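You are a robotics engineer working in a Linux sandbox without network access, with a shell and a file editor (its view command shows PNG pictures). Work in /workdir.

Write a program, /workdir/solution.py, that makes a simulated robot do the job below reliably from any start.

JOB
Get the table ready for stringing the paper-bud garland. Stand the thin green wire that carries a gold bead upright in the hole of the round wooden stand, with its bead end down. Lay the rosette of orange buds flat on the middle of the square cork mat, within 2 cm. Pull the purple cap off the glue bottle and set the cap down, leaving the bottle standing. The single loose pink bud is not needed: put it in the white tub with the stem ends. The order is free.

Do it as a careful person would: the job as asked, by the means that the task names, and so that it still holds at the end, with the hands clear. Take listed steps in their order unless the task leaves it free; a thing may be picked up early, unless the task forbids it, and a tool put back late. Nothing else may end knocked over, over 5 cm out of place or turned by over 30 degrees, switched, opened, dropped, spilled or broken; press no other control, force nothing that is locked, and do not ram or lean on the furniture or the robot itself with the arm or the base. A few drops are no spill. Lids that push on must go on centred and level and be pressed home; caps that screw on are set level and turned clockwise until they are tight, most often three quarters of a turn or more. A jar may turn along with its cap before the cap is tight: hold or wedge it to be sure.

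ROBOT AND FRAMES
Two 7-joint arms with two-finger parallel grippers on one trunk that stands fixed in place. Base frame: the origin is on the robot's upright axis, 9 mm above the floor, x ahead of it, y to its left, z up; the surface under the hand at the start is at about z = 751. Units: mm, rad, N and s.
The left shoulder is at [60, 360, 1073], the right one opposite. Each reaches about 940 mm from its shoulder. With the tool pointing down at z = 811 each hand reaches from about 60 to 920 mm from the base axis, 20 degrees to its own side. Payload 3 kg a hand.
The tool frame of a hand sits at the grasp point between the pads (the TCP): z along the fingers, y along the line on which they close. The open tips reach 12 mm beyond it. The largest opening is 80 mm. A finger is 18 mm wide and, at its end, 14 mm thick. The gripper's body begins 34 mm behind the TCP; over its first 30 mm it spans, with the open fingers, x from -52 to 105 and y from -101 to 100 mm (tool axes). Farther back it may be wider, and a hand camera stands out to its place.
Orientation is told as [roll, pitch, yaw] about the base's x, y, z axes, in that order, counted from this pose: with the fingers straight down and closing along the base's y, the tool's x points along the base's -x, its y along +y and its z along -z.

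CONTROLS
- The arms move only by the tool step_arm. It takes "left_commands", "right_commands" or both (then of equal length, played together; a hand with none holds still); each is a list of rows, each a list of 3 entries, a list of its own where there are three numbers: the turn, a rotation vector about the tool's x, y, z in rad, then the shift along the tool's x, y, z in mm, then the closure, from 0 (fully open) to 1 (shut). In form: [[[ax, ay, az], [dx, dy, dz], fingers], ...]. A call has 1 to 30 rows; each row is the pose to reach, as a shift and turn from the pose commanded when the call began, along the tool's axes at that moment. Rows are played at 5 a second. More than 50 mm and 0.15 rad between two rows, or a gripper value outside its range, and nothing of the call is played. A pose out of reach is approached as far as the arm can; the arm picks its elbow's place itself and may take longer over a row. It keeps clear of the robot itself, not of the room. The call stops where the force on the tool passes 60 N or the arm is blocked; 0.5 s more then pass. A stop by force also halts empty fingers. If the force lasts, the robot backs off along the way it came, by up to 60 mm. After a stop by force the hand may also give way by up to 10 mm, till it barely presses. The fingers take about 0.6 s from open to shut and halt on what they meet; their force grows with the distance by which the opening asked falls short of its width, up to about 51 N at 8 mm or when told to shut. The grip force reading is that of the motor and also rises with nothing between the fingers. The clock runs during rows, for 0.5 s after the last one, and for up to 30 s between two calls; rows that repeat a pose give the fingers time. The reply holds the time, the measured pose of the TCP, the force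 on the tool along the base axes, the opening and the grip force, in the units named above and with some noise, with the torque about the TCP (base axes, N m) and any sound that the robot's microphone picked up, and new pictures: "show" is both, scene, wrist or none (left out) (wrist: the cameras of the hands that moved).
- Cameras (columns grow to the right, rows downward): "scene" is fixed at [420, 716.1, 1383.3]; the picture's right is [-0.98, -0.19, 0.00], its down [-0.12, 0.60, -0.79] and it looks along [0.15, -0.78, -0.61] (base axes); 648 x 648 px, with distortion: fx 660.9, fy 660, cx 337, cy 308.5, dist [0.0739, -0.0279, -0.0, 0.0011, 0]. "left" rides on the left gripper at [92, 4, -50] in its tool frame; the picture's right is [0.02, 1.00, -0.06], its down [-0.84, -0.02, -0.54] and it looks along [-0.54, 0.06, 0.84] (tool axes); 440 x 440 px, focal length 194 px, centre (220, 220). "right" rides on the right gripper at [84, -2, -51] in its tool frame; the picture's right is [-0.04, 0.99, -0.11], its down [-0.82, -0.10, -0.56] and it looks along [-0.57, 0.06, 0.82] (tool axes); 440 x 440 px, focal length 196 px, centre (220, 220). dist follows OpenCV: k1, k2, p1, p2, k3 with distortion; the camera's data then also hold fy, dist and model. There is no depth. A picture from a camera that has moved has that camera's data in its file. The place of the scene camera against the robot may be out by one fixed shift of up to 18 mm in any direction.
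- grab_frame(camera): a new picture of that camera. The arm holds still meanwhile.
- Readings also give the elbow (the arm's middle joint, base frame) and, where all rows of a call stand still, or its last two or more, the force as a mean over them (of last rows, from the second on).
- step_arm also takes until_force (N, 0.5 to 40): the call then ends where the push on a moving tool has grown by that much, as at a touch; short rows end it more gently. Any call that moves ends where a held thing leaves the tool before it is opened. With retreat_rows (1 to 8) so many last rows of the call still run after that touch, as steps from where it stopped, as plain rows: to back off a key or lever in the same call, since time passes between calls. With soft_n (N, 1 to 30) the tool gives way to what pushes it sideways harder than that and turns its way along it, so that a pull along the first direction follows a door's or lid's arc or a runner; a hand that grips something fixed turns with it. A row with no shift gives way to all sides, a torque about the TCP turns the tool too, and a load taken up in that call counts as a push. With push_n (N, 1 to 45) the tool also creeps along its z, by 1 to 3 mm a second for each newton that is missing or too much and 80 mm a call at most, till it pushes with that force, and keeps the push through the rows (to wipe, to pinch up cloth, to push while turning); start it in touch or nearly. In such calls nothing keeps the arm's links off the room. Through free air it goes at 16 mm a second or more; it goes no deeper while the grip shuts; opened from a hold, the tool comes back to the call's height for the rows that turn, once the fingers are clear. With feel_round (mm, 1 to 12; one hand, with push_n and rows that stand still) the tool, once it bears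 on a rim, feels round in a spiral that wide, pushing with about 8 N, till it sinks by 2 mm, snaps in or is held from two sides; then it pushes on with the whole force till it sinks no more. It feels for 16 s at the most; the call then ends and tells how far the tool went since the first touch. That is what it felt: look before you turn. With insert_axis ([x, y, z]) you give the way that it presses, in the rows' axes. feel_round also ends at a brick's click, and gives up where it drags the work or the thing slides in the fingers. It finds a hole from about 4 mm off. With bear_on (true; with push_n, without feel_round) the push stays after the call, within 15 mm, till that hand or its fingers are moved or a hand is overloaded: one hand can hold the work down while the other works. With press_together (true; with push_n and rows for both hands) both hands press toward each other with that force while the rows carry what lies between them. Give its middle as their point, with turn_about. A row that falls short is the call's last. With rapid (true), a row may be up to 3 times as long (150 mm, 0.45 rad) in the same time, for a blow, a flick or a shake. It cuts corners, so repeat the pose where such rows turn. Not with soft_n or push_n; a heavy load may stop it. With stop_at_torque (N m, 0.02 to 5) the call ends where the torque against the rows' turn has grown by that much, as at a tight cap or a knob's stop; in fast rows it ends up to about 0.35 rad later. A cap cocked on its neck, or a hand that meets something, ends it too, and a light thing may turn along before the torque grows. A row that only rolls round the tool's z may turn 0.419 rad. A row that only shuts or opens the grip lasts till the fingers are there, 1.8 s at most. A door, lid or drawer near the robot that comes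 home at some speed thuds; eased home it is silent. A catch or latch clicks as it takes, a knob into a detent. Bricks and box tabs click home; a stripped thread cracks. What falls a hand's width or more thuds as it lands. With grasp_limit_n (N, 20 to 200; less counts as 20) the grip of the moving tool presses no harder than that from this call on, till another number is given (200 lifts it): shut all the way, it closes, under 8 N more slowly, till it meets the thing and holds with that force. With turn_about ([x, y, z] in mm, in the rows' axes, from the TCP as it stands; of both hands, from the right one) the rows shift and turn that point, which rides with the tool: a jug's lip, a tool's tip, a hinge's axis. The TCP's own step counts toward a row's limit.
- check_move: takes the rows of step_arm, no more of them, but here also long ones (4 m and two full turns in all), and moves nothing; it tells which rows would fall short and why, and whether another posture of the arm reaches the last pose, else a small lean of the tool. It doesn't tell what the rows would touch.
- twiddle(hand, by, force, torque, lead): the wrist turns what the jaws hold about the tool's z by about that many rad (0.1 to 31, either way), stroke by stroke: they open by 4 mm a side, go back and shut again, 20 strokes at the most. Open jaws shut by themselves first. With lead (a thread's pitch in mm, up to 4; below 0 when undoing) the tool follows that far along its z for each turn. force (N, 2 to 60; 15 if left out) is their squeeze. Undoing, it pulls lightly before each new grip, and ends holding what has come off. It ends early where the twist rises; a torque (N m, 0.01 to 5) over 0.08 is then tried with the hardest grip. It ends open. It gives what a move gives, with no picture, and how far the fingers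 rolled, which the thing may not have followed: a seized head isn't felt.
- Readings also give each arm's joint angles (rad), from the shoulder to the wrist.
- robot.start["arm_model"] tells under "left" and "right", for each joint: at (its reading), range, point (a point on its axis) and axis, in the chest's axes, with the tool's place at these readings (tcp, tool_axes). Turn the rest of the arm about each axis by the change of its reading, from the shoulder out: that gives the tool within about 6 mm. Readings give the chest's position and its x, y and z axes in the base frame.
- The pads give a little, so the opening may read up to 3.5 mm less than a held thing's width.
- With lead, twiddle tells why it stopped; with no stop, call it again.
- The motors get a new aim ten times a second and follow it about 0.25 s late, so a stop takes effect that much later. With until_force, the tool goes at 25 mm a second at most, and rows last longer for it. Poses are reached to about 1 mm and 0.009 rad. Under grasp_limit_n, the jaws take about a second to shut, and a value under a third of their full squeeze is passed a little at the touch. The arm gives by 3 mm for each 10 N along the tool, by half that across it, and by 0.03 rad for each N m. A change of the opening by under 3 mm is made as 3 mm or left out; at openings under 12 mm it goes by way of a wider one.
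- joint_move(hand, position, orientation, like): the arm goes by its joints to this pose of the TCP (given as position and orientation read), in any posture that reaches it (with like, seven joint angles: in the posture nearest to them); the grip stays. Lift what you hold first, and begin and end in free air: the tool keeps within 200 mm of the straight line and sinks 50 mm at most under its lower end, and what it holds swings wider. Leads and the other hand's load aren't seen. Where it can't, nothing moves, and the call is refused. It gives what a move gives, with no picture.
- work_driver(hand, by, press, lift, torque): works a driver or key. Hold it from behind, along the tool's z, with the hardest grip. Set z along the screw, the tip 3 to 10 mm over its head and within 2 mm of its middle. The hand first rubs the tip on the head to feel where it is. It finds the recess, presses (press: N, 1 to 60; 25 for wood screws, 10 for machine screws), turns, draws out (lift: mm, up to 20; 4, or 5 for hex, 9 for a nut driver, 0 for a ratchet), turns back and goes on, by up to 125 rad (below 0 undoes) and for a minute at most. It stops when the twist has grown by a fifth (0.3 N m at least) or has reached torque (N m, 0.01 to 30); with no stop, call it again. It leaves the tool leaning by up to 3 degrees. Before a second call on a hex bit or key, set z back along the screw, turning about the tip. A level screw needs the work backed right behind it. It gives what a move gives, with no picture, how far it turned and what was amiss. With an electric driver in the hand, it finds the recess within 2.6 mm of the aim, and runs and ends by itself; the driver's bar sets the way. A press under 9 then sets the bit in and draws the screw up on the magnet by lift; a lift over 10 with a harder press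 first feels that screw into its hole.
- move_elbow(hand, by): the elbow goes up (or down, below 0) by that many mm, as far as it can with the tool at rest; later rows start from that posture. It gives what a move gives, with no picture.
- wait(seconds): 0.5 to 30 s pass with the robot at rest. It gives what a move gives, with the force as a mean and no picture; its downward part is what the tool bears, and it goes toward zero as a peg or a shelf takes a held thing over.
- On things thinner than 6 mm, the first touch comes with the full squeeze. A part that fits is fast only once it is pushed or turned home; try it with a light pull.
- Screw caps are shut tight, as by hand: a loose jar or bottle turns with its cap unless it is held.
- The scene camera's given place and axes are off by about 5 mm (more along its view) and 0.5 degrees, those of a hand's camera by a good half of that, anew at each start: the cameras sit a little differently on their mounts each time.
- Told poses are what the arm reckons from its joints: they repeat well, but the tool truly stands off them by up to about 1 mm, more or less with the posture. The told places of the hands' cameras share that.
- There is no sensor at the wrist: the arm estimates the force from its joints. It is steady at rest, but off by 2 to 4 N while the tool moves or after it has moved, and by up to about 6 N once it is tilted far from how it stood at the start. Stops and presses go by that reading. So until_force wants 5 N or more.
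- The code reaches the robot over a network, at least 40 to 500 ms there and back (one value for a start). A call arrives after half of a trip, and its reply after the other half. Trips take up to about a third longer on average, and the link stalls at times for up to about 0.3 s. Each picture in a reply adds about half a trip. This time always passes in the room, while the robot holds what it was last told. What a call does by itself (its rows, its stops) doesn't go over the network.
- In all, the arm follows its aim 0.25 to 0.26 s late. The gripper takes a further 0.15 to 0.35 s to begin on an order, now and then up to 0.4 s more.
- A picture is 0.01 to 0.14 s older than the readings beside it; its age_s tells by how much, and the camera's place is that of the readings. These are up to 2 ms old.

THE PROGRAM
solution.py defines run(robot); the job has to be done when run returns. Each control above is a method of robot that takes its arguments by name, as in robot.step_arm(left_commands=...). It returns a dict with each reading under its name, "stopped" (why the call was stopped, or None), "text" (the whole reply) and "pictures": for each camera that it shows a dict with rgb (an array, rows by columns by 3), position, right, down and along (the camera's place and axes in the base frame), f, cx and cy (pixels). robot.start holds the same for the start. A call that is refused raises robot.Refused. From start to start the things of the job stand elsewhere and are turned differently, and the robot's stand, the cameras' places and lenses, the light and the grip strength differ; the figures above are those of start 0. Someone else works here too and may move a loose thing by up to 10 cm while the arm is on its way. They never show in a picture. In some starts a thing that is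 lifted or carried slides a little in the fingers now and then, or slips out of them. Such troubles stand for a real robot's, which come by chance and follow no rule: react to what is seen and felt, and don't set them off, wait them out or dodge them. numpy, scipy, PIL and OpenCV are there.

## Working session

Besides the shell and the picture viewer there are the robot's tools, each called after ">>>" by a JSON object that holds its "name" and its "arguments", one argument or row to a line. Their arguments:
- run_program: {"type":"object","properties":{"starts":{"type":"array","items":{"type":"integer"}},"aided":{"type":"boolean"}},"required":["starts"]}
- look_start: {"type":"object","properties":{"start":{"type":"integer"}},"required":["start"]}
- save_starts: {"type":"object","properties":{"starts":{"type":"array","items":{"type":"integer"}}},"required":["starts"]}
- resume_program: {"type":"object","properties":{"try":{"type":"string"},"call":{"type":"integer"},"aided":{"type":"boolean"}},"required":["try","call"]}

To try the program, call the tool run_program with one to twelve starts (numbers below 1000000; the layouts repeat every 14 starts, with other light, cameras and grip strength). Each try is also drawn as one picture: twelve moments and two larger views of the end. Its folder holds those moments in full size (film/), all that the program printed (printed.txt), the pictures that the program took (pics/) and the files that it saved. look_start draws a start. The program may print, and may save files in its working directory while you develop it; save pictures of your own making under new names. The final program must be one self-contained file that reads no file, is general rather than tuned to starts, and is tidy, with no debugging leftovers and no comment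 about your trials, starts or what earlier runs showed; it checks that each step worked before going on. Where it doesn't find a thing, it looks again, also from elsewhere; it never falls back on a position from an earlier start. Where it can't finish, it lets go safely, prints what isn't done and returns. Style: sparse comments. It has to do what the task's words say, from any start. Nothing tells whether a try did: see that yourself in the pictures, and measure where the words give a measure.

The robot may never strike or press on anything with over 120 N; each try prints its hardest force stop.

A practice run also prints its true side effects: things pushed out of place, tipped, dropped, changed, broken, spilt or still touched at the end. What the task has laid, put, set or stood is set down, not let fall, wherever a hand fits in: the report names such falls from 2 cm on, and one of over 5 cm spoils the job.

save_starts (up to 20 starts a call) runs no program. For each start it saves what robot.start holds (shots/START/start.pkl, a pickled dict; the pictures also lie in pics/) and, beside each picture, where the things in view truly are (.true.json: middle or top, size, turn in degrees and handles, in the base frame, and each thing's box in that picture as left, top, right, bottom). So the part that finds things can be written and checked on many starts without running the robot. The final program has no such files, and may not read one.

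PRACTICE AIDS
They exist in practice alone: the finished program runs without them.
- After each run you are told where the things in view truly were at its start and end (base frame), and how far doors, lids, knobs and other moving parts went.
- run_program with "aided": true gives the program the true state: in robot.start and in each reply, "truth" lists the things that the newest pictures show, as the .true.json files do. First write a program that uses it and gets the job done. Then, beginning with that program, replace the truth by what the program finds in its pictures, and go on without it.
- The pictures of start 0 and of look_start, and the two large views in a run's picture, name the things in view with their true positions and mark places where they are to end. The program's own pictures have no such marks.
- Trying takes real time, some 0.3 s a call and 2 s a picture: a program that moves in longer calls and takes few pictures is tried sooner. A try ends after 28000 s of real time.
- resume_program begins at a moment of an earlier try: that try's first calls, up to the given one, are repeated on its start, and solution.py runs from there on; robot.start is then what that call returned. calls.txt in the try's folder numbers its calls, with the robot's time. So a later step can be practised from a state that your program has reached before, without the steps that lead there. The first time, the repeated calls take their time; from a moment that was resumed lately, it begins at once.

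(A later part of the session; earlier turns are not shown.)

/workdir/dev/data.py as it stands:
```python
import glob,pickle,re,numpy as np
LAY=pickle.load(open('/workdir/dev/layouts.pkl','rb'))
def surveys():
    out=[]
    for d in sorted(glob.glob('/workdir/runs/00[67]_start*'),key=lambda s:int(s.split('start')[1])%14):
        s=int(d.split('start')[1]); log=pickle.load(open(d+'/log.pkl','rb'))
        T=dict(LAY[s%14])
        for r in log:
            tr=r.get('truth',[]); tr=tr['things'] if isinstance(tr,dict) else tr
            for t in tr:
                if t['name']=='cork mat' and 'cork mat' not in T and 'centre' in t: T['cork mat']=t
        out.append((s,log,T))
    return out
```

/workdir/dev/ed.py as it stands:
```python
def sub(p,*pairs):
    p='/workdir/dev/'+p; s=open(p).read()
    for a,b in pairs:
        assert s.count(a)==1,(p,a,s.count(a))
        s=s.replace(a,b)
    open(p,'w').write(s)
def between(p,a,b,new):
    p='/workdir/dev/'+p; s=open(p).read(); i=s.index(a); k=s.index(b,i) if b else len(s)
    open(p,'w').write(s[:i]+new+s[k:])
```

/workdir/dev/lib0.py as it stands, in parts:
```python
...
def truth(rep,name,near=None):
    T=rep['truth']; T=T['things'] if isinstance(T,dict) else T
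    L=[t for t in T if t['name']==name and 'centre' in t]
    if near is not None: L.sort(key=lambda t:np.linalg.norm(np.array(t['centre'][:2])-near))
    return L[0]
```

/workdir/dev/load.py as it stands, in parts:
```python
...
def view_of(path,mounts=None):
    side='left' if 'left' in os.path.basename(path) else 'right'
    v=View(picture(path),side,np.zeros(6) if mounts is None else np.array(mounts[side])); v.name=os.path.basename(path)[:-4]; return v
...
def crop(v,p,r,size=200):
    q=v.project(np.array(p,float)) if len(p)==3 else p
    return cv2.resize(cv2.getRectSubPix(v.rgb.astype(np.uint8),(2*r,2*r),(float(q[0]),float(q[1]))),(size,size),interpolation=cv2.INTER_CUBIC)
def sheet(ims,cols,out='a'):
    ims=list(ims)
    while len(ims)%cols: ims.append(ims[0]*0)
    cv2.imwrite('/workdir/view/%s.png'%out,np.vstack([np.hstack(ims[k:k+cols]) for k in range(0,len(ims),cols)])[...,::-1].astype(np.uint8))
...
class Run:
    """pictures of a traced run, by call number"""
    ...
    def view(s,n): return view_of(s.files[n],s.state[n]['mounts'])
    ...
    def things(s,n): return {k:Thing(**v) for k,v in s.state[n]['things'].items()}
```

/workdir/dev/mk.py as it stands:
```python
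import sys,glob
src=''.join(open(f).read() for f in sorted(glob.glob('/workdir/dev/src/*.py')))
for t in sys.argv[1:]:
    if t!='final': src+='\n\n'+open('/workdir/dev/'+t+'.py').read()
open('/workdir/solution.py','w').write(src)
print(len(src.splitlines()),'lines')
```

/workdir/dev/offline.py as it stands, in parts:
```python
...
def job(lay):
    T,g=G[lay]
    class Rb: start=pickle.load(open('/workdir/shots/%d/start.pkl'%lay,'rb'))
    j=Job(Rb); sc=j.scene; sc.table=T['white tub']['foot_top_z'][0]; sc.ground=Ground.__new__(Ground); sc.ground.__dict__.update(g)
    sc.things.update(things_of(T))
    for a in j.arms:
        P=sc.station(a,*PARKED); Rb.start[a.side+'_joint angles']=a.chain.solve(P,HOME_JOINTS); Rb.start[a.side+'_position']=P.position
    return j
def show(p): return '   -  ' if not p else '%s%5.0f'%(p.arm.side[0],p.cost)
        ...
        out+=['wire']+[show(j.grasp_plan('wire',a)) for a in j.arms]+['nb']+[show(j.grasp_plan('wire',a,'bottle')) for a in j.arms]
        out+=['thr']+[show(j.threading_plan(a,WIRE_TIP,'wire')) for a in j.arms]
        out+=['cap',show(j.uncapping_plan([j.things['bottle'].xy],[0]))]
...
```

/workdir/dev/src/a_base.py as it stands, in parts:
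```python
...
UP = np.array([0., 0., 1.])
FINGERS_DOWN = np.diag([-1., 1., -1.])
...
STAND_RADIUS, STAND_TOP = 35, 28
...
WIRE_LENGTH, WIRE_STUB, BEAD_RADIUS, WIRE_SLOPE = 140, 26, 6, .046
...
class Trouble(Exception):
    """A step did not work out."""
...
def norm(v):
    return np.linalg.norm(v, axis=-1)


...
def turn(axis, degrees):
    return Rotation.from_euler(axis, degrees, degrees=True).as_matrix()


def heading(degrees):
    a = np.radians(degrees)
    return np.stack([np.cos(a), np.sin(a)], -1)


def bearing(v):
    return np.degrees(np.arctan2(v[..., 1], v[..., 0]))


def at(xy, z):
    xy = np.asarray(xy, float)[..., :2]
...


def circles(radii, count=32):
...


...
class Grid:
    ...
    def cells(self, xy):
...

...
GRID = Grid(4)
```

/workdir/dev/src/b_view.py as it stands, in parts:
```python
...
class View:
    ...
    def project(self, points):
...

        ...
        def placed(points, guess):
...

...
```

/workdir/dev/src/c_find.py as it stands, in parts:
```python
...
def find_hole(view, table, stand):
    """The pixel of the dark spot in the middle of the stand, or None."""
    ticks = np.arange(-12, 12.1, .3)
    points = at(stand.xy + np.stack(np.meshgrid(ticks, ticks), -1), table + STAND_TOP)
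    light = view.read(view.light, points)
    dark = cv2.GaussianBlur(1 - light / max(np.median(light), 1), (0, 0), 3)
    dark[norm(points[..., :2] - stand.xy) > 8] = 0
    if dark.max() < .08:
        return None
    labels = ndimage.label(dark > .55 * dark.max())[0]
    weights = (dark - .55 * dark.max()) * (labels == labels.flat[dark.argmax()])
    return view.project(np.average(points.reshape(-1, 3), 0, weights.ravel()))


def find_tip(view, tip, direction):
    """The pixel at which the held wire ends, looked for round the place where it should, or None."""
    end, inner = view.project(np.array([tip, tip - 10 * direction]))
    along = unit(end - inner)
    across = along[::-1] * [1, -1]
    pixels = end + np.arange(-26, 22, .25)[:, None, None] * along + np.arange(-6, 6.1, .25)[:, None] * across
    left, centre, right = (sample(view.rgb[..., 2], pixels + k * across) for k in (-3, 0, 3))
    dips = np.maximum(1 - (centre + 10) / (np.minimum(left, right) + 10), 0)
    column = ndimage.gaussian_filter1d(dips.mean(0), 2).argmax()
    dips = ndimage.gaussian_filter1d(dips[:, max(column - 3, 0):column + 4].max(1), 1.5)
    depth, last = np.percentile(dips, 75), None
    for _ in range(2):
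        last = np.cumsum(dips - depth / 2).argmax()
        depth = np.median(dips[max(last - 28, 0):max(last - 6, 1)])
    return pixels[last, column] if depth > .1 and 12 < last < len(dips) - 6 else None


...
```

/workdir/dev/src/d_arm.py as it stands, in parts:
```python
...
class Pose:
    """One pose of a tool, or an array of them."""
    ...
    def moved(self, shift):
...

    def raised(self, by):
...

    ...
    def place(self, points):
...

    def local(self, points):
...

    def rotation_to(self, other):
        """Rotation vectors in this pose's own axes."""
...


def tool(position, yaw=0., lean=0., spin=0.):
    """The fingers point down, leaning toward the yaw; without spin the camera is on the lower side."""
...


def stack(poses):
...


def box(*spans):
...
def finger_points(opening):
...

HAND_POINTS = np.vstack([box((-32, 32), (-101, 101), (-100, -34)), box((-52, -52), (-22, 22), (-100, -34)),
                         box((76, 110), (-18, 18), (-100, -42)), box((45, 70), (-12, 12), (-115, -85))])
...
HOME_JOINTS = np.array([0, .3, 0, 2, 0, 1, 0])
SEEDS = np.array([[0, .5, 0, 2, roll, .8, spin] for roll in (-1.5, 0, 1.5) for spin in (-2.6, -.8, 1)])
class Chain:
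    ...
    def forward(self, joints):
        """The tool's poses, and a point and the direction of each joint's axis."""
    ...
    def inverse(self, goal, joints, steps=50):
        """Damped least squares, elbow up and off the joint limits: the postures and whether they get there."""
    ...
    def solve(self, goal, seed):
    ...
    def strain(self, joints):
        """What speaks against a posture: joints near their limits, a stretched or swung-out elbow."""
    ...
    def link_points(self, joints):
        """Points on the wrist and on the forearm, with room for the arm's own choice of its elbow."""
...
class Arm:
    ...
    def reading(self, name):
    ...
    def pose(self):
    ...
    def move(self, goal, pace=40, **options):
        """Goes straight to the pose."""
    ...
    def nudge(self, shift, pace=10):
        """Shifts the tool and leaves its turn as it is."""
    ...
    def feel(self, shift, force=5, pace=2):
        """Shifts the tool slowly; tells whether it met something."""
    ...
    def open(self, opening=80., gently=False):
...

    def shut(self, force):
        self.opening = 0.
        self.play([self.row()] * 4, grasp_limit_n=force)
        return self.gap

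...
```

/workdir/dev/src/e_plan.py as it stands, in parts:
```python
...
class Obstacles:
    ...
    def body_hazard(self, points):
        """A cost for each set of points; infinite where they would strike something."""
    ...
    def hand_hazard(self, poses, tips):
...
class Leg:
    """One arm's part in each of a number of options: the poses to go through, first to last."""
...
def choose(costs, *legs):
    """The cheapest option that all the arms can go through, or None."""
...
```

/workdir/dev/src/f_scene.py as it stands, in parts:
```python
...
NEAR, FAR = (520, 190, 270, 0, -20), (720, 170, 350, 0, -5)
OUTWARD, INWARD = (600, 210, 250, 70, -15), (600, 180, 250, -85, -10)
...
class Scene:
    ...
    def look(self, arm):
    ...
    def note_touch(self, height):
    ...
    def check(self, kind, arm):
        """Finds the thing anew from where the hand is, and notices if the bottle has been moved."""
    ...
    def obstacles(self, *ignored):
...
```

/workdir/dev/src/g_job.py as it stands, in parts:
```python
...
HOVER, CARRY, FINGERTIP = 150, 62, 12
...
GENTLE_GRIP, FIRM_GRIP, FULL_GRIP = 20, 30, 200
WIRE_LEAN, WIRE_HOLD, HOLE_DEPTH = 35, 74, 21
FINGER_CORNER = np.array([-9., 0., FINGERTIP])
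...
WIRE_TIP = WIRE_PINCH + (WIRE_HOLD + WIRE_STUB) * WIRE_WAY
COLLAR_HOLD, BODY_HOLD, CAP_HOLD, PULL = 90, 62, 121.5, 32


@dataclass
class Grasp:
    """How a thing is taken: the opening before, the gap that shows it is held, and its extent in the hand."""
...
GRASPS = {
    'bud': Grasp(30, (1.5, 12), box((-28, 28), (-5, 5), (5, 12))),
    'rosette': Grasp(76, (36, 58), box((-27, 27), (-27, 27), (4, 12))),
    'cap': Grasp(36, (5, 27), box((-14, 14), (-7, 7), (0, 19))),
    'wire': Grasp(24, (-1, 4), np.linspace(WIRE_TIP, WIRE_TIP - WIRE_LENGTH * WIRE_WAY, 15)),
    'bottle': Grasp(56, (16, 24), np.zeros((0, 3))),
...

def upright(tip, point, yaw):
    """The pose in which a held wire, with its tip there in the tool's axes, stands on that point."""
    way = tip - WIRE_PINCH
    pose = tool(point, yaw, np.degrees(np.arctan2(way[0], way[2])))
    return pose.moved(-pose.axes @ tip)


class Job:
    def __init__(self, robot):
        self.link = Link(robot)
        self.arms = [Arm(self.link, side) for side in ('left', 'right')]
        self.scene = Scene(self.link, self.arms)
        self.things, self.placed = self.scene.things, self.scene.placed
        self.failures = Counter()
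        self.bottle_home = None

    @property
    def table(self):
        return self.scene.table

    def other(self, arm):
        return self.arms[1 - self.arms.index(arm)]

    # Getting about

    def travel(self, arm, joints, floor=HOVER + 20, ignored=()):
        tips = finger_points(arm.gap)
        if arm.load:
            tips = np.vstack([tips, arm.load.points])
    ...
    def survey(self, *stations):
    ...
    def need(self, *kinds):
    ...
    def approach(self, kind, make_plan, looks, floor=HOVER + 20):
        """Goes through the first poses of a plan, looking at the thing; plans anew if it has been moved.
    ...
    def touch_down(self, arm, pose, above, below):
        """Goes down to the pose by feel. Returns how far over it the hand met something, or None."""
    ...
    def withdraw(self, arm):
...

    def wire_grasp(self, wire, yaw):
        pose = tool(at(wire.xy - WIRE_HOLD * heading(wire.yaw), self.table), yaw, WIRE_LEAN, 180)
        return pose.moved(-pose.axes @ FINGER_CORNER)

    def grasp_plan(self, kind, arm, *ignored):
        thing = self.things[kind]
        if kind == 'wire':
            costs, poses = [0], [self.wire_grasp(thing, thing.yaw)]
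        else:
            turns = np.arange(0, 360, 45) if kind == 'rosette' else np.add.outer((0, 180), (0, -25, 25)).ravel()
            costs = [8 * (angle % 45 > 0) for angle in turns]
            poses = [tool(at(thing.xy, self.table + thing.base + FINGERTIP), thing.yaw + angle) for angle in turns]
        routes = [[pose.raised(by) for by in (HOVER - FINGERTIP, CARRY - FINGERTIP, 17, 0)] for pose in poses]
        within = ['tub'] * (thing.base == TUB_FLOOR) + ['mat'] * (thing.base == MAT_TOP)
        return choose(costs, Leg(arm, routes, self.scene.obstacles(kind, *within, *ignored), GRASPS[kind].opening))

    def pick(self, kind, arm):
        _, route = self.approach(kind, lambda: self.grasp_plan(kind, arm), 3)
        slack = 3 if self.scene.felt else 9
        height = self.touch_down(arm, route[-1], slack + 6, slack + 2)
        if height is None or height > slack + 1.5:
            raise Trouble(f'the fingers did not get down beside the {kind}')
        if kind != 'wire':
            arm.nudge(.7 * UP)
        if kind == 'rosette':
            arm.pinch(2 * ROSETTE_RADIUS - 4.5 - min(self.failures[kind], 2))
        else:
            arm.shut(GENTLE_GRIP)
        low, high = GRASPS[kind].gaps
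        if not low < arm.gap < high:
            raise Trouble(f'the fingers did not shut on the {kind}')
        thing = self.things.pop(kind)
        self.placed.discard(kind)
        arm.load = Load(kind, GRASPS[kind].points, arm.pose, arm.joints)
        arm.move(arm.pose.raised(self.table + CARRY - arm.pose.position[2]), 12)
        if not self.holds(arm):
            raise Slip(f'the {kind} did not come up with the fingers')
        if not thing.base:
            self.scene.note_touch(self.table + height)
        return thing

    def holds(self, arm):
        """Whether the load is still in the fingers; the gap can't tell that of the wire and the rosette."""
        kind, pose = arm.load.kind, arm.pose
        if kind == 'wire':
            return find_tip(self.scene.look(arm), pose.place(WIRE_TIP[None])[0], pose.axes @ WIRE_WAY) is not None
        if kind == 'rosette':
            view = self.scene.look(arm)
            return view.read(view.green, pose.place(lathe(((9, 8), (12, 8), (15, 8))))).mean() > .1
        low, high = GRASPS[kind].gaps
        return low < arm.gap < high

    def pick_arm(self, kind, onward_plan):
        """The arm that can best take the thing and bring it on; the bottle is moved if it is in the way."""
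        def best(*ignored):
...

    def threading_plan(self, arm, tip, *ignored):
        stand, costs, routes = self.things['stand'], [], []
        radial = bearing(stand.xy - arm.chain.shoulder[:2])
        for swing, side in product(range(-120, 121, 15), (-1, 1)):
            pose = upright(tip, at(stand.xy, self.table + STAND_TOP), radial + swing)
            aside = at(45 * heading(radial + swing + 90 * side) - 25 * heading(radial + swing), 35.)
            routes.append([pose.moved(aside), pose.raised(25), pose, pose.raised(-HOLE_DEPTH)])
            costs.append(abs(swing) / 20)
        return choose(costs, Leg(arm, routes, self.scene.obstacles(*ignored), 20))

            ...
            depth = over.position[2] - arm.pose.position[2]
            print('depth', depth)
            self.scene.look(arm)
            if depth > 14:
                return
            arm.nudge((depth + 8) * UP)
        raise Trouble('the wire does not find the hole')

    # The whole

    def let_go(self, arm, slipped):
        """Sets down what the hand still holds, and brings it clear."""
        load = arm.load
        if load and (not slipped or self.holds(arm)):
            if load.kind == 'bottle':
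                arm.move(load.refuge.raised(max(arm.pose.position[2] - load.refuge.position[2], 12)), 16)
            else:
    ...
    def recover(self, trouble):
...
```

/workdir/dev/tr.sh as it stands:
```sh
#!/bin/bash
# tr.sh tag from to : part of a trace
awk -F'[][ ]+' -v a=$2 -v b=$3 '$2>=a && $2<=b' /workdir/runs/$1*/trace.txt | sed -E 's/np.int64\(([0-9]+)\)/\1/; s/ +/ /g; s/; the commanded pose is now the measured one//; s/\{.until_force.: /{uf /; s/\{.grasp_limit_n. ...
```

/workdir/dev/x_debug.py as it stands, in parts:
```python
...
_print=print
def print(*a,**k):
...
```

```bash
cd /workdir && dev/tr.sh 022_start9 12 20 200; cat > dev/x_geo.py <<'E'
def _do(self):
    self.survey(NEAR, FAR)
    arm=self.arms[0]; R=self.link.robot
    xy=(520,170)
    arm.opening=12
    p=tool(at(xy,self.table+12),0)
    self.travel(arm,arm.chain.solve(p.raised(100),HOME_JOINTS))
    h=self.touch_down(arm,p,10,10); self.scene.note_touch(self.table+h)
    for lean,spin,yaw in ((55,180,-85),(62,180,-85),(69,180,-85),(76,180,-85),(85,180,-85),(35,0,-60),(42,0,-60),(55,0,-60)):
      try:
        p=tool(at(xy,self.table),yaw,lean,spin)
        arm.move(arm.pose.raised(60))
        low=-(p.place(np.vstack([HAND_POINTS,finger_points(12)]))[:,2].min()-self.table)
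        plan=choose([0],Leg(arm,[[p.raised(140),p.raised(low+12)]],self.scene.obstacles(),12))
        self.travel(arm,plan.starts[0],120)
        arm.move(p.raised(low+12))
        t=arm.feel(-45*UP)
        _print(lean,spin,'model %.1f'%low,t,'z %.1f'%(arm.pose.position[2]-self.table))
        if lean in(55,85): R.grab_frame(camera='scene'); _pickle.dump((arm.side,arm.joints),open('q%d_%d.pkl'%(lean,spin),'wb'))
      except Exception as e: _print(lean,repr(e))
    arm.move(arm.pose.raised(60))
Job.do=_do
E
python dev/mk.py x_debug x_geo
```

```text
12 l 11 [470.6 169.9 900.8] gap 12.2 0.0 F [-0.5 0.1 -1.1] q [ 0.9 0.2 -0.1 2.5 1.7 -0.3 -1. ] 
13 l 4 [469.7 169.8 789.9] gap 12.2 0.0 F [-0.8 -1.8 -0.3] q [ 0.6 0.5 0.1 2.7 0.7 -0.6 -0. ] 
14 l 23 {uf 5} [470.3 170.4 775.4] gap 12.2 0.0 F [-2.1 -0.5 -0.7] q [ 0.7 0.6 -0. 2.7 0.6 -0.6 0.1] TOUCH
15 l 3 [469.9 170.6 834.8] gap 12.2 0.0 F [-0.2 -0.9 -2.1] q [ 0.8 0.3 -0.1 2.7 0.8 -0.4 -0.1] 
16 l 6 [470.7 169.6 900.2] gap 12.2 0.1 F [-0.9 -1.8 -1.2] q [ 1.1 0.2 -0.3 2.8 1. -0.5 -0.2] 
17 l 4 [470.3 169.4 835. ] gap 12.2 0.0 F [-0.1 0.1 -0.3] q [ 1.6 0.6 -0.9 2.8 0. -0.6 0.9] 
18 l 1 [470.4 169.4 833.2] gap 12.2 0.1 F [-1.2 -1. 0.5] q [ 1.6 0.7 -1. 2.8 -0. -0.6 0.9] 
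18 table 760.3 {'left': array([-0.4, -0.1, -1.4, 0. , 0. , 0. ]), 'right': array([ 0.4, 0.6, 1.9, -0. , 0. , -0. ])}
1616 lines
```

>>> {"name": "run_program", "arguments": {
  "starts": [9],
  "aided": true
}}

```text
start 9: the program ran to its end; ended at 97 s after 47 calls; force stops 0; side effects: none; picture: runs/023_start9/film.png
truly, at the start (base frame, mm): garland wire middle [455.0, 17.0, 764.0], turned -107.0 degrees; wire stand middle [604.0, -267.0, 774.0], turned -1.0 degrees; bud rosette middle [420.0, -132.0, 764.0], turned -96.0 degrees; cork mat top [630.0, -95.0, 766.0], turned -99.0 degrees; glue bottle middle [520.0, -74.0, 822.0], turned 98.0 degrees; dyed paper bud middle [553.0, 314.0, 763.0], turned 89.0 degrees; white tub middle [675.0, 89.0, 776.0], turned -70.0 degrees; glue cap middle [520.0, -74.0, 876.0], turned 98.0 degrees; awl middle [562.0, -418.0, 767.0], turned -95.0 degrees; desk fan vanes middle [916.0, -408.0, 951.0], turned to 0.0 degrees (shut 0.0, open 180.0); bud rosette middle [782.0, -274.0, 768.0], turned -95.0 degrees; bud rosette middle [777.0, -340.0, 768.0], turned -78.0 degrees; cork mat middle [630.0, -95.0, 763.0], turned -96.0 degrees; steel tray middle [809.0, -310.0, 767.0], turned -95.0 degrees; medium-stemmed paper bud middle [751.0, 236.0, 768.0], turned 54.0 degrees; bud rosette middle [842.0, -281.0, 768.0], turned -61.0 degrees
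truly, at the end (base frame, mm): garland wire middle [455.0, 17.0, 764.0], turned -107.0 degrees; wire stand middle [604.0, -267.0, 774.0], turned -1.0 degrees; bud rosette middle [420.0, -132.0, 764.0], turned -96.0 degrees; cork mat top [630.0, -95.0, 766.0], turned -99.0 degrees; glue bottle middle [520.0, -74.0, 822.0], turned 98.0 degrees; dyed paper bud middle [553.0, 314.0, 763.0], turned 89.0 degrees; white tub middle [675.0, 89.0, 776.0], turned -70.0 degrees; glue cap middle [520.0, -74.0, 876.0], turned 98.0 degrees; medium-stemmed paper bud middle [751.0, 236.0, 768.0], turned 54.0 degrees; long-stemmed paper bud middle [769.0, 217.0, 767.0], turned -20.0 degrees; medium-stemmed paper bud middle [773.0, 224.0, 768.0], turned -40.0 degrees; printed card disc middle [716.0, 3.0, 760.0], turned -95.0 degrees; white card disc middle [723.0, 6.0, 761.0], turned -56.0 degrees; short-stemmed paper bud middle [787.0, 178.0, 768.0], turned -114.0 degrees; white card disc middle [743.0, 23.0, 760.0], turned -95.0 degrees; medium-stemmed paper bud middle [771.0, 279.0, 768.0], turned -75.0 degrees
truly, parts that move: desk fan vanes turns from 0 (shut) to 180 (open) degrees: 0 at the start, 0 to 0 on the way, 0 at the end
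55 180 model 23.1 True z 16.4
62 180 model 30.0 True z 24.0
69 180 model 36.4 True z 31.9
76 180 model 42.2 True z 41.8
85 180 model 48.8 True z 47.0
35 0 model 28.7 True z 14.6
42 0 model 42.4 True z 26.8
55 0 model 66.0 True z 61.6
```

```bash
cd /workdir && dev/tr.sh 023_start9 10 50 200 | grep -i touch; cat > /tmp/t.py <<'E'
import sys; sys.path.insert(0,'/workdir/dev')
from load import *
R=Run('023_start9')
fs=[f for f in sorted(glob.glob(R.dir+'/pics/*scene.png')) if '/000' not in f]; print(fs)
sheet([crop(view_of(f),(520,230,850),130,600) for f in fs],3)
E
python /tmp/t.py
```

```text
10 l 10 {uf 5} [520.1 170.1 772.4] gap 12.4 0.1 F [-1.5 -0.2 -0.7] q [ 0.2 0.5 0.1 2.4 -0.2 0.3 0.5] TOUCH
10 < touch_down left -0.2 (3.0s)
14 l 23 {uf 5} [519.9 169.7 776.8] gap 12.4 0.1 F [ 0.2 -1.8 -2.7] q [-0.1 0.5 0.3 2.3 1.5 0.8 0.4] TOUCH
19 l 23 {uf 5} [520.2 170.1 784.4] gap 12.4 0.0 F [-0.5 -1. -0.4] q [-0.1 0.6 0.2 2.3 1.5 0.9 0.3] TOUCH
23 l 23 {uf 5} [519.7 170.8 792.3] gap 12.4 0.0 F [-1.4 -2.1 -3.4] q [-0.2 0.6 0.2 2.3 1.5 1.1 0.3] TOUCH
27 l 23 {uf 5} [519.7 169.8 802.2] gap 12.4 0.0 F [ 0.7 -2.4 -4. ] q [-0.2 0.6 0.2 2.3 1.6 1.2 0.3] TOUCH
31 l 23 {uf 5} [519.5 169.9 807.4] gap 12.4 0.0 F [-0.8 -1.1 -2.3] q [-0.2 0.7 0.2 2.3 1.5 1.3 0.2] TOUCH
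37 l 23 {uf 5} [520. 170. 775.] gap 12.4 0.1 F [-0.9 -1.1 3.6] q [ 0.1 0.5 0.3 2.3 2. 0.3 -2.7] TOUCH
41 l 23 {uf 5} [520.4 169.7 787.2] gap 12.4 0.1 F [ 3.5 -0.3 -2. ] q [ 0.1 0.4 0.3 2.4 2.1 0.4 -2.8] TOUCH
45 l 23 {uf 5} [520.6 169.7 822. ] gap 12.4 0.1 F [-1.8 -0.7 -2.1] q [ 0. 0.3 0.2 2.5 2.1 0.7 -2.8] TOUCH
['/workdir/runs/023_start9/pics/019_scene.png', '/workdir/runs/023_start9/pics/041_scene.png', '/workdir/runs/023_start9/pics/060_scene.png']
```

View /workdir/view/a.png

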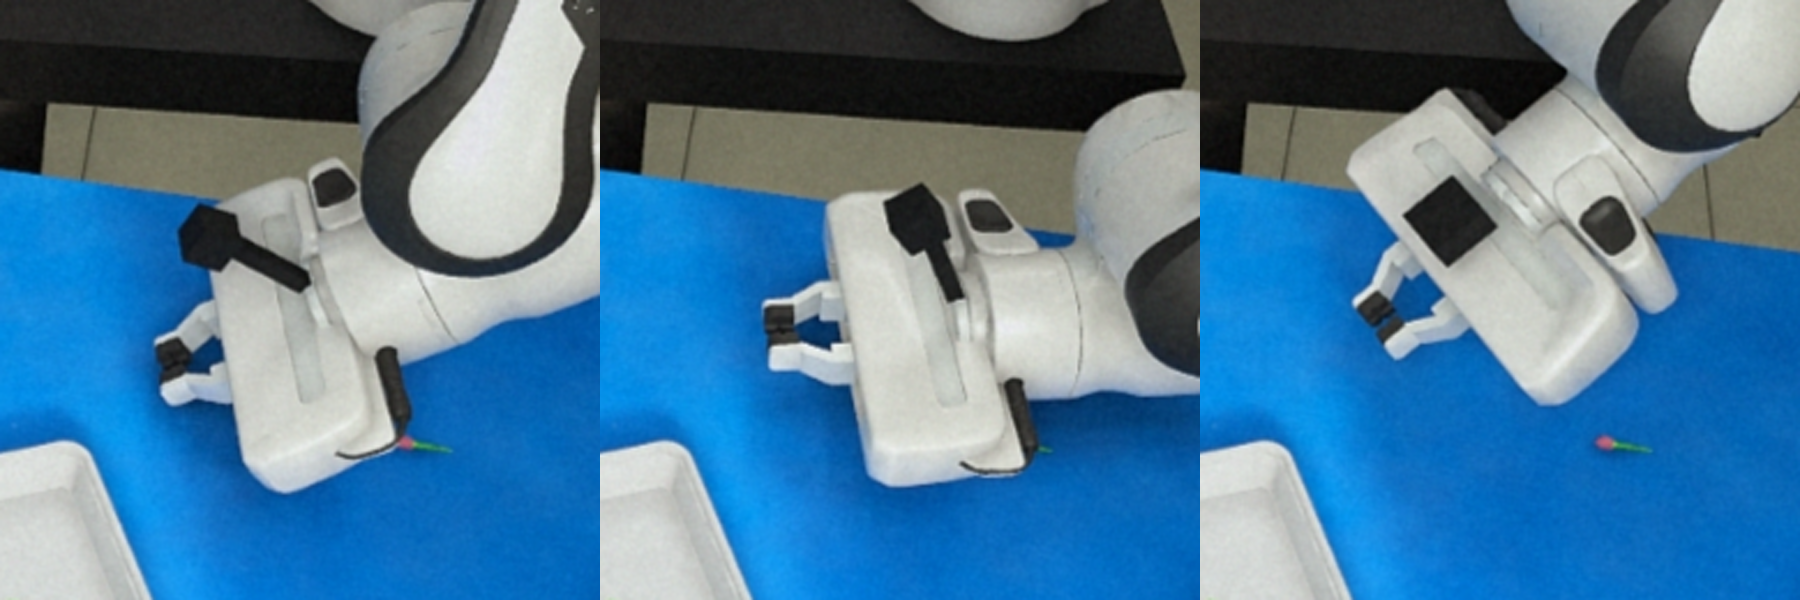

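```bash
cd /workdir && cat > /tmp/t.py <<'E'
import sys; sys.path.insert(0,'/workdir/dev')
from load import *
import pickle
o=[]
for s in range(20):
    r=pickle.load(open('shots/%d/start.pkl'%s,'rb'))
    for side in('left','right'):
        P=Pose(np.array(r[side+'_position']),Rotation.from_euler('xyz',r[side+'_orientation']).as_matrix()@FINGERS_DOWN)
        p=r['pictures'][side]; o.append(np.r_[P.local(np.array(p['position'])),np.array(p['along'])@P.axes,p['f']])
o=np.array(o); print(o[18],o[0],o.min(0),o.max(0),sep='\n')
E
python /tmp/t.py
```

```text
[ 94.9    1.72 -52.7   -0.54   0.04   0.84 179.4 ]
[ 92.7    4.5  -50.2   -0.54   0.06   0.84 194.3 ]
[ 82.7   -5.8  -54.02  -0.63  -0.07   0.78 167.5 ]
[ 94.9    6.   -47.    -0.49   0.07   0.87 211.1 ]
```

```bash
cd /workdir && cat > /tmp/e.py <<'E'
import sys; sys.path.insert(0,'/workdir/dev')
from ed import *
between('src/d_arm.py',"HAND_POINTS = ","BALL = ","""HAND_POINTS = np.vstack([box((-32, 32), (-101, 101), (-100, -36)), box((-52, -52), (-16, 16), (-74, -44)),
                         box((78, 98), (-18, 18), (-90, -47)), box((112, 112), (-18, 18), (-90, -58)),
                         box((45, 70), (-12, 12), (-115, -85)), box((62, 62), (-62, 62), (-145, -125))])
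""")
sub('src/d_arm.py',("""    def shut(self, force):
        self.opening = 0.
""","""    def shut(self, force, opening=0.):
        self.opening = opening
"""),("""    @property
    def squeeze(self):
        return float(self.reading('grasp_force'))

""",""))
between('src/g_job.py',"WIRE_LEAN, WIRE_HOLD","COLLAR_HOLD, ","""# The wire is held by its bead; in the tool's axes these are the bead's place and the way to the tip.
WIRE_LEAN, THREAD_DEPTH = 25, 13.5
THREAD_LEAN = 90 + np.degrees(WIRE_SLOPE) - WIRE_LEAN
BEAD_SEAT, WIRE_WAY = np.array([3., 0., 8.3]), turn('y', -THREAD_LEAN)[:, 2]
""")
sub('src/g_job.py',("""Grasp(24, (-1, 4), np.linspace(WIRE_TIP, WIRE_TIP - WIRE_LENGTH * WIRE_WAY, 15))""","""Grasp(32, (8, 15), BEAD_SEAT + np.outer(np.linspace(WIRE_STUB, WIRE_STUB - WIRE_LENGTH, 15), WIRE_WAY))"""))
between('src/g_job.py',"def upright(","class Job","""def bead_pose(point, yaw, lean):
    pose = tool(point, yaw, lean)
    return pose.moved(-pose.axes @ BEAD_SEAT)


def upright(point, yaw):
    \"\"\"The pose, leaning toward the yaw, in which the held wire stands with its tip on that point.\"\"\"
    return bead_pose(point + WIRE_STUB * UP, yaw + 180, -THREAD_LEAN)


""")
between('src/g_job.py',"    def wire_grasp(","        within = ","""    def grasp_plan(self, kind, arm, *ignored):
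        thing = self.things[kind]
        turns = {'rosette': range(0, 360, 45), 'wire': [0]}.get(kind, (0, -25, 25, 180, 155, 205))
        costs = [8 * (angle % 45 > 0) for angle in turns]
        poses = [tool(at(thing.xy, self.table + thing.base + FINGERTIP), thing.yaw + angle) for angle in turns]
        routes = [[pose.raised(by) for by in (HOVER - FINGERTIP, CARRY - FINGERTIP, 20, 0)] for pose in poses]
        if kind == 'wire':
            routes[0][-1] = bead_pose(at(thing.xy, self.table + BEAD_RADIUS), thing.yaw, WIRE_LEAN)
""")
sub('src/g_job.py',("""            arm.shut(GENTLE_GRIP)
""","""            arm.shut(GENTLE_GRIP, 5 if kind == 'wire' else 0)
"""))
between('src/g_job.py',"    def holds(","        if kind == 'rosette':\n            view","""    def holds(self, arm):
        \"\"\"Whether the load is still in the fingers; the gap can't tell that of the soft rosette.\"\"\"
        kind, pose = arm.load.kind, arm.pose
""")
between('src/g_job.py',"    def threading_plan(","    # The whole","""    def threading_plan(self, arm, *ignored):
        stand, costs, routes = self.things['stand'], [], []
        radial = bearing(stand.xy - arm.chain.shoulder[:2])
        for swing in range(-120, 121, 8):
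            pose = upright(at(stand.xy, self.table + STAND_TOP), radial + swing)
            routes.append([pose.moved(turn('z', radial + swing) @ shift)
                           for shift in ((-50, 20, 50), (-18, 12, 8), (0, 0, 0), (0, 0, -THREAD_DEPTH))])
            costs.append(abs(swing) / 20)
        return choose(costs, Leg(arm, routes, self.scene.obstacles('stand', *ignored), GRASPS['wire'].opening))

    def stand_wire(self):
        self.need('wire', 'stand')
        arm = self.pick_arm('wire', self.threading_plan)
        self.pick('wire', arm)
        _, route = self.approach('stand', lambda: self.threading_plan(arm), 1, CARRY)
        self.thread(arm, route[1], route[2])
        arm.open(GRASPS['wire'].opening, gently=True)
        self.scene.look(arm)
        self.withdraw(arm)
        self.scene.look(arm)
        self.placed.add('wire')

    def wire_stands(self):
        return 'wire' in self.placed and 'wire' not in self.scene.seen

    def thread(self, arm, beside, pose):
        \"\"\"Finds the hole from close by, and probes round that place with the tip until it sinks in.\"\"\"
        arm.move(beside, 15)
        hole = find_hole(self.scene.look(arm), self.table, self.things['stand'])
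        if hole is None:
            raise Trouble('the hole is not to be seen')
        print('hole', hole, self.things['stand'].xy)
        pose = pose.moved(at(hole - self.things['stand'].xy, 0.))
        for offset in np.vstack([(0, 0), *circles(1.6, 6), *circles(3.1, 12)]):
            arm.move(pose.moved(at(offset, 4.)), 6)
            arm.feel(-UP * (THREAD_DEPTH + 8))
            depth = pose.position[2] - arm.pose.position[2]
            print('depth', offset, depth)
            self.scene.look(arm)
            if depth > 7:
                return
            arm.nudge((depth + 7) * UP)
        raise Trouble('the wire does not find the hole')

""")
sub('src/c_find.py',("The pixel of the dark spot","The place of the dark spot"),("return view.project(np.average(points.reshape(-1, 3), 0, weights.ravel()))","return np.average(points.reshape(-1, 3), 0, weights.ravel())[:2]"))
between('src/c_find.py',"def find_tip(","@dataclass\nclass Kind","")
sub('offline.py',("j.threading_plan(a,WIRE_TIP,'wire')) for a in j.arms]","j.threading_plan(a,'wire')) for a in j.arms]+['nb']+[show(j.threading_plan(a,'wire','bottle')) for a in j.arms]"))
E
python /tmp/e.py; python dev/offline.py | cut -c1-3,55-
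```

```text
 0  8 wire l   16 r   15 nb l   16 r   15 thr    -      -   nb    -      -   cap    -  
 1  8 wire l   19 r   17 nb l   19 r   17 thr l   12 r   14 nb l   12 r   14 cap    -  
 2  7 wire l   14 r   14 nb l   14 r   14 thr    -      -   nb    -   r   25 cap l   34
 3  9 wire l   16 r   15 nb l   16 r   15 thr l   12 r   78 nb l   12 r   12 cap l   24
 4  7 wire l   15 r   15 nb l   15 r   15 thr    -      -   nb    -      -   cap l   21
 5  7 wire l   15 r   14 nb l   15 r   14 thr l   16 r   15 nb l   12 r   13 cap l   23
 6  7 wire l   17 r   16 nb l   17 r   16 thr l   12 r    9 nb l   12 r    9 cap    -  
 7  9 wire l   24 r   25 nb l   24 r   25 thr l   12 r   11 nb l   12 r   11 cap l   24
 8  8 wire l   22 r   23 nb l   22 r   23 thr l   16    -   nb l   16    -   cap l   27
 9  8 wire    -      -   nb l   19 r   20 thr l   14 r   14 nb l   13 r   11 cap r   24
10  7 wire l   14 r   13 nb l   14 r   13 thr    -      -   nb    -      -   cap l   17
11  9 wire l   18 r   17 nb l   18 r   17 thr l   13    -   nb l   13    -   cap r   24
12  6 wire l   12 r   11 nb l   12 r   11 thr l   10    -   nb l   10    -   cap    -  
13 10 wire l   27 r   30 nb l   27 r   30 thr l   19 r   11 nb l   19 r   11 cap    -  
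```

```bash
cd /workdir && cat > /tmp/t.py <<'E'
import sys; sys.path.insert(0,'/workdir/dev')
from offline import *
ims=[]
for lay in (0,2,4,10):
    j=job(lay); j.things['rosette'].xy=j.things['mat'].xy
    ob=j.scene.obstacles('stand','wire'); st=j.things['stand']
    print(lay,{k:t.xy.round().tolist() for k,t in j.things.items() if k in('stand','tub','bottle','mat')})
    ob2=j.scene.obstacles('stand','wire','bottle')
    for a in j.arms:
        s=''
        for yaw in range(-120,121,10):
            p=upright(at(st.xy,j.table+STAND_TOP-THREAD_DEPTH),yaw)
            h=ob2.hand_hazard(stack([p]),finger_points(32))[0]
            q,ok=a.chain.inverse(stack([p]*len(SEEDS)),SEEDS)
            lh=ob2.body_hazard(a.chain.link_points(q))
            s+=' '+('r' if not ok.any() else 'H' if not np.isfinite(h) else 'L' if not np.isfinite(lh[ok]).any() else '.')
        print(a.side[0],s)
    im=cv2.applyColorMap(np.clip(ob.near*6,0,255).astype(np.uint8),cv2.COLORMAP_JET)
    cv2.circle(im,tuple(int(v) for v in GRID.cells(st.xy)),9,(255,255,255))
    c=GRID.cells(st.xy)
    ims.append(cv2.resize(cv2.getRectSubPix(im,(150,150),(float(c[0]),float(c[1])))[::-1,:,::-1],(450,450),interpolation=0))
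sheet(ims,4)
E
python /tmp/t.py
```

```text
0 {'mat': [670.0, -25.0], 'tub': [713.0, 153.0], 'stand': [920.0, -63.0], 'bottle': [809.0, -97.0]}
l  r r r r r r r r r r r r r r r r r r r r r r r r r
r  r r r r r r r r r r r r r r r r r r r r r r r r r
2 {'mat': [672.0, -60.0], 'tub': [729.0, 119.0], 'stand': [912.0, -39.0], 'bottle': [717.0, -255.0]}
l  r r r r r r r r r r r r r r r r r r r r r r r r r
r  r r r r r r r r r r r r L r r r H . r r r r r r r
4 {'mat': [690.0, -24.0], 'tub': [713.0, 152.0], 'stand': [915.0, 20.0], 'bottle': [643.0, -230.0]}
l  r r r r r r r r r r r r r r r r r r r r r r r r r
r  r r r r r r r r r r r r r r r r r r r r r r r r r
10 {'mat': [687.0, 11.0], 'tub': [709.0, 190.0], 'stand': [938.0, 143.0], 'bottle': [612.0, -124.0]}
l  r r r r r r r . H H r r L L L r r r r r r r r r r
r  r r r r r r r r r r r r r r r r r r r r r r r r r
```

View /workdir/view/a.png

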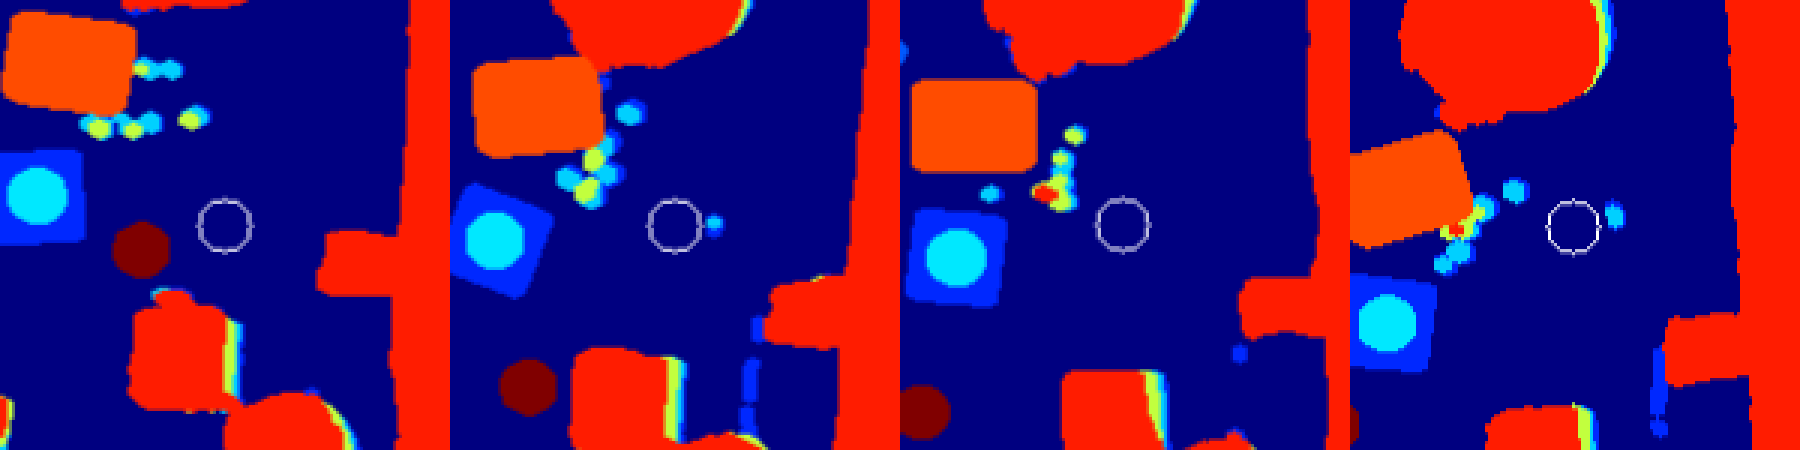

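```bash
cd /workdir && cat > /tmp/t.py <<'E'
import sys; sys.path.insert(0,'/workdir/dev')
from offline import *
rng=np.random.default_rng(0)
for lay in (0,2,4,10):
    j=job(lay); st=j.things['stand']
    if not lay: print([ (a.chain.low,a.chain.high) for a in j.arms])
    for a in j.arms:
        c=a.chain; rad=bearing(st.xy-c.shoulder[:2]); best=[]
        for sw in range(-40,41,10):
            p=upright(at(st.xy,j.table+STAND_TOP-THREAD_DEPTH),rad+sw)
            S=rng.uniform(c.low,c.high,(40,7)); S[:,:4]=(0,1,0,1)+rng.normal(0,.5,(40,4))*(1,.3,2,.5)
            q,ok=c.inverse(stack([p]*len(S)),S,120)
            e=norm(c.forward(q)[0].position-p.position)+300*norm(c.forward(q)[0].rotation_to(stack([p]*len(S))))
            k=np.argmin(np.where(ok,c.strain(q)-1000,e)); best.append((sw,int(ok.sum()),round(e[k],1),q[k].round(1).tolist()))
        print(lay,a.side,round(rad),*[b for b in best if b[1]] or [min(best,key=lambda b:b[2])],sep='\n   ')
E
python /tmp/t.py | sed 's/np.float64//'
```

```text
[(array([-2.86, -1.73, -2.86,  0.1 , -2.86, -0.58, -3.65]), array([2.86, 1.73, 2.86, 3.04, 2.86, 3.12, 2.08])), (array([-2.86, -1.73, -2.86,  0.1 , -2.86, -0.58, -3.65]), array([2.86, 1.73, 2.86, 3.04, 2.86, 3.12, 2.08]))]
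0
   left
   -26
   (0, 0, (84.6), [0.5, 1.7, -0.0, 0.4, -0.0, -0.1, -3.1])
0
   right
   19
   (-20, 0, (4.2), [0.3, 1.6, 0.3, 0.4, -1.9, 0.3, -1.4])
2
   left
   -25
   (0, 0, (58.7), [0.4, 1.5, 0.0, 0.7, 0.0, -0.3, -3.1])
2
   right
   21
   (-20, 24, (0.4), [0.3, 1.6, 0.1, 0.4, -1.7, 0.3, -1.4])
   (20, 21, (0.4), [0.4, 1.6, -0.1, 0.4, 1.7, 0.3, 1.4])
4
   left
   -22
   (30, 0, (22.1), [0.4, 1.6, -0.0, 0.3, -1.4, 0.5, -1.5])
4
   right
   24
   (0, 0, (41.4), [0.4, 1.5, 0.0, 0.7, 0.0, -0.3, -3.1])
10
   left
   -14
   (-30, 19, (0.0), [0.2, 1.5, -0.0, 0.6, 1.7, 0.5, 1.2])
   (-20, 17, (0.0), [0.3, 1.5, -0.0, 0.6, 1.8, 0.3, 1.2])
   (20, 18, (0.0), [0.2, 1.5, 0.0, 0.6, -1.8, 0.3, -1.2])
   (30, 26, (0.0), [0.3, 1.5, 0.0, 0.6, -1.7, 0.5, -1.2])
10
   right
   30
   (0, 0, (112.8), [0.5, 1.5, 0.0, 0.7, 0.0, -0.2, -3.1])
```

```bash
cd /workdir && ls runs/021_start9; git status 2>&1 | head -2
cat > dev/x_wire.py <<'E'
TRIALS=[(74,35,1,1.5),(74,35,1,1.2),(74,35,1,1.0),(74,35,1,1.2),(74,35,1,1.0),(74,35,1,.85),(74,0,1,1.2),(74,0,1,1.0),(74,0,1,.85),(74,20,1,1.0),(74,20,1,.85),(74,20,1,.7)]
def _do(self):
    self.survey(NEAR, OUTWARD, FAR, INWARD)
    arm=self.arms[1]
    R=self.link.robot
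    out=[]
    w=self.things['wire']
    self.travel(arm,arm.chain.solve(tool(at(w.xy - 74 * heading(w.yaw), self.table+150), w.yaw, 35, 180),np.array([0,.5,0,2,0,.8,-3.])))
    for n,(hold,lean,lift,force) in enumerate(TRIALS):
      try:
        arm.opening=16
        w=self.scene.check('wire',arm)
        if not w: break
        pose = tool(at(w.xy - hold * heading(w.yaw), self.table), w.yaw, lean, 180)
        pose=pose.moved(-pose.axes @ np.array([-9*(lean>0),0,12]))
        arm.move(pose.raised(40))
        h=self.touch_down(arm, pose, 7, 8); z=arm.pose.position[2]
        self.scene.note_touch(self.table+h)
        if lift: arm.nudge(lift*UP)
        t0=R.truth['wire']
        z1=arm.pose.position[2]; arm.shut(20,force); z2=arm.pose.position[2]; p=arm.pose; g=arm.gap
        arm.move(p.raised(20),10); self.scene.look(arm); t=R.truth['wire']
        out.append('%s dz %.1f %.1f gap %.1f %.1f %.0f moved %s tilt %s'%((hold,lean,lift,force),z1-z,z2-z,g,arm.gap,arm.reading('grasp_force'),np.subtract(t[0],t0[0]),t[2]))
        arm.move(p.raised(1.),6); arm.open(16); arm.move(tool(p.position+90*UP,w.yaw,30,180))
      except Trouble as e:
        out.append(str(e)[:95]); self.recover(e)
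    _print(*out,sep='\n')
Job.do=_do
E
python dev/mk.py x_debug x_wire
```

```text
calls.txt
film
film.png
pics
printed.txt
solution.py
state.pkl
trace.txt
bash: line 75: git: command not found
1585 lines
```

>>> {"name": "run_program", "arguments": {
  "starts": [9],
  "aided": true
}}

```text
start 9: the program ran to its end; ended at 193 s after 113 calls; force stops 1, the hardest at 60 N; side effects: glue tipped; glue was pushed out of place; garland wire is still touched; garland wire does not stay where it was left; picture: runs/024_start9/film.png
truly, at the start (base frame, mm): garland wire middle [455.0, 17.0, 764.0], turned -107.0 degrees; wire stand middle [604.0, -267.0, 774.0], turned -1.0 degrees; bud rosette middle [420.0, -132.0, 764.0], turned -96.0 degrees; cork mat top [630.0, -95.0, 766.0], turned -99.0 degrees; glue bottle middle [520.0, -74.0, 822.0], turned 98.0 degrees; dyed paper bud middle [553.0, 314.0, 763.0], turned 89.0 degrees; white tub middle [675.0, 89.0, 776.0], turned -70.0 degrees; glue cap middle [520.0, -74.0, 876.0], turned 98.0 degrees; awl middle [562.0, -418.0, 767.0], turned -95.0 degrees; desk fan vanes middle [916.0, -408.0, 951.0], turned to 0.0 degrees (shut 0.0, open 180.0); bud rosette middle [782.0, -274.0, 768.0], turned -95.0 degrees; bud rosette middle [777.0, -340.0, 768.0], turned -78.0 degrees; cork mat middle [630.0, -95.0, 763.0], turned -96.0 degrees; steel tray middle [809.0, -310.0, 767.0], turned -95.0 degrees; medium-stemmed paper bud middle [751.0, 236.0, 768.0], turned 54.0 degrees; bud rosette middle [842.0, -281.0, 768.0], turned -61.0 degrees
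truly, at the end (base frame, mm): garland wire middle [485.0, -60.0, 847.0], turned 105.0 degrees; wire stand middle [604.0, -267.0, 774.0], turned -1.0 degrees; bud rosette middle [416.0, -133.0, 764.0], turned -106.0 degrees; cork mat top [630.0, -95.0, 766.0], turned -99.0 degrees; glue bottle middle [551.0, -214.0, 780.0], turned 76.0 degrees; dyed paper bud middle [553.0, 314.0, 763.0], turned 89.0 degrees; white tub middle [675.0, 89.0, 776.0], turned -70.0 degrees; cork mat middle [630.0, -95.0, 763.0], turned -96.0 degrees; glue cap middle [603.0, -227.0, 780.0], turned 76.0 degrees; printed card disc middle [716.0, 3.0, 760.0], turned -95.0 degrees; white card disc middle [723.0, 6.0, 761.0], turned -56.0 degrees; awl middle [562.0, -418.0, 767.0], turned -95.0 degrees; white card disc middle [752.0, -17.0, 760.0], turned -99.0 degrees; white card disc middle [743.0, 23.0, 760.0], turned -95.0 degrees; white card disc middle [750.0, 12.0, 761.0], turned -95.0 degrees; printed card disc middle [784.0, -35.0, 760.0], turned -86.0 degrees
truly, parts that move: desk fan vanes turns from 0 (shut) to 180 (open) degrees: 0 at the start, 0 to 0 on the way, 0 at the end
the right hand stopped in row 1 (right hand): the force on the tool passed its limit at 60 N (t
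(74, 35, 1, 1.2) dz 0.8 0.7 gap 0.8 0.8 4 moved [ 0.  0. 20.] tilt 93
(74, 35, 1, 1.0) dz 1.2 2.3 gap 0.0 0.0 37 moved [-2. -2.  0.] tilt 93
(74, 35, 1, 1.2) dz 0.8 2.0 gap 0.0 0.0 30 moved [-1. -5.  0.] tilt 93
(74, 35, 1, 1.0) dz 1.0 2.3 gap 0.0 0.0 32 moved [-5. -1.  0.] tilt 93
(74, 35, 1, 0.85) dz 1.1 2.3 gap 0.0 0.0 33 moved [-3. -1.  0.] tilt 93
(74, 0, 1, 1.2) dz 0.9 0.8 gap 0.0 0.0 32 moved [10. -1. 11.] tilt 78
(74, 0, 1, 1.0) dz 1.2 1.2 gap 0.0 0.0 33 moved [19.  3. 11.] tilt 79
(74, 0, 1, 0.85) dz 1.1 1.1 gap 0.0 0.0 28 moved [ 9.  6. 12.] tilt 78
```

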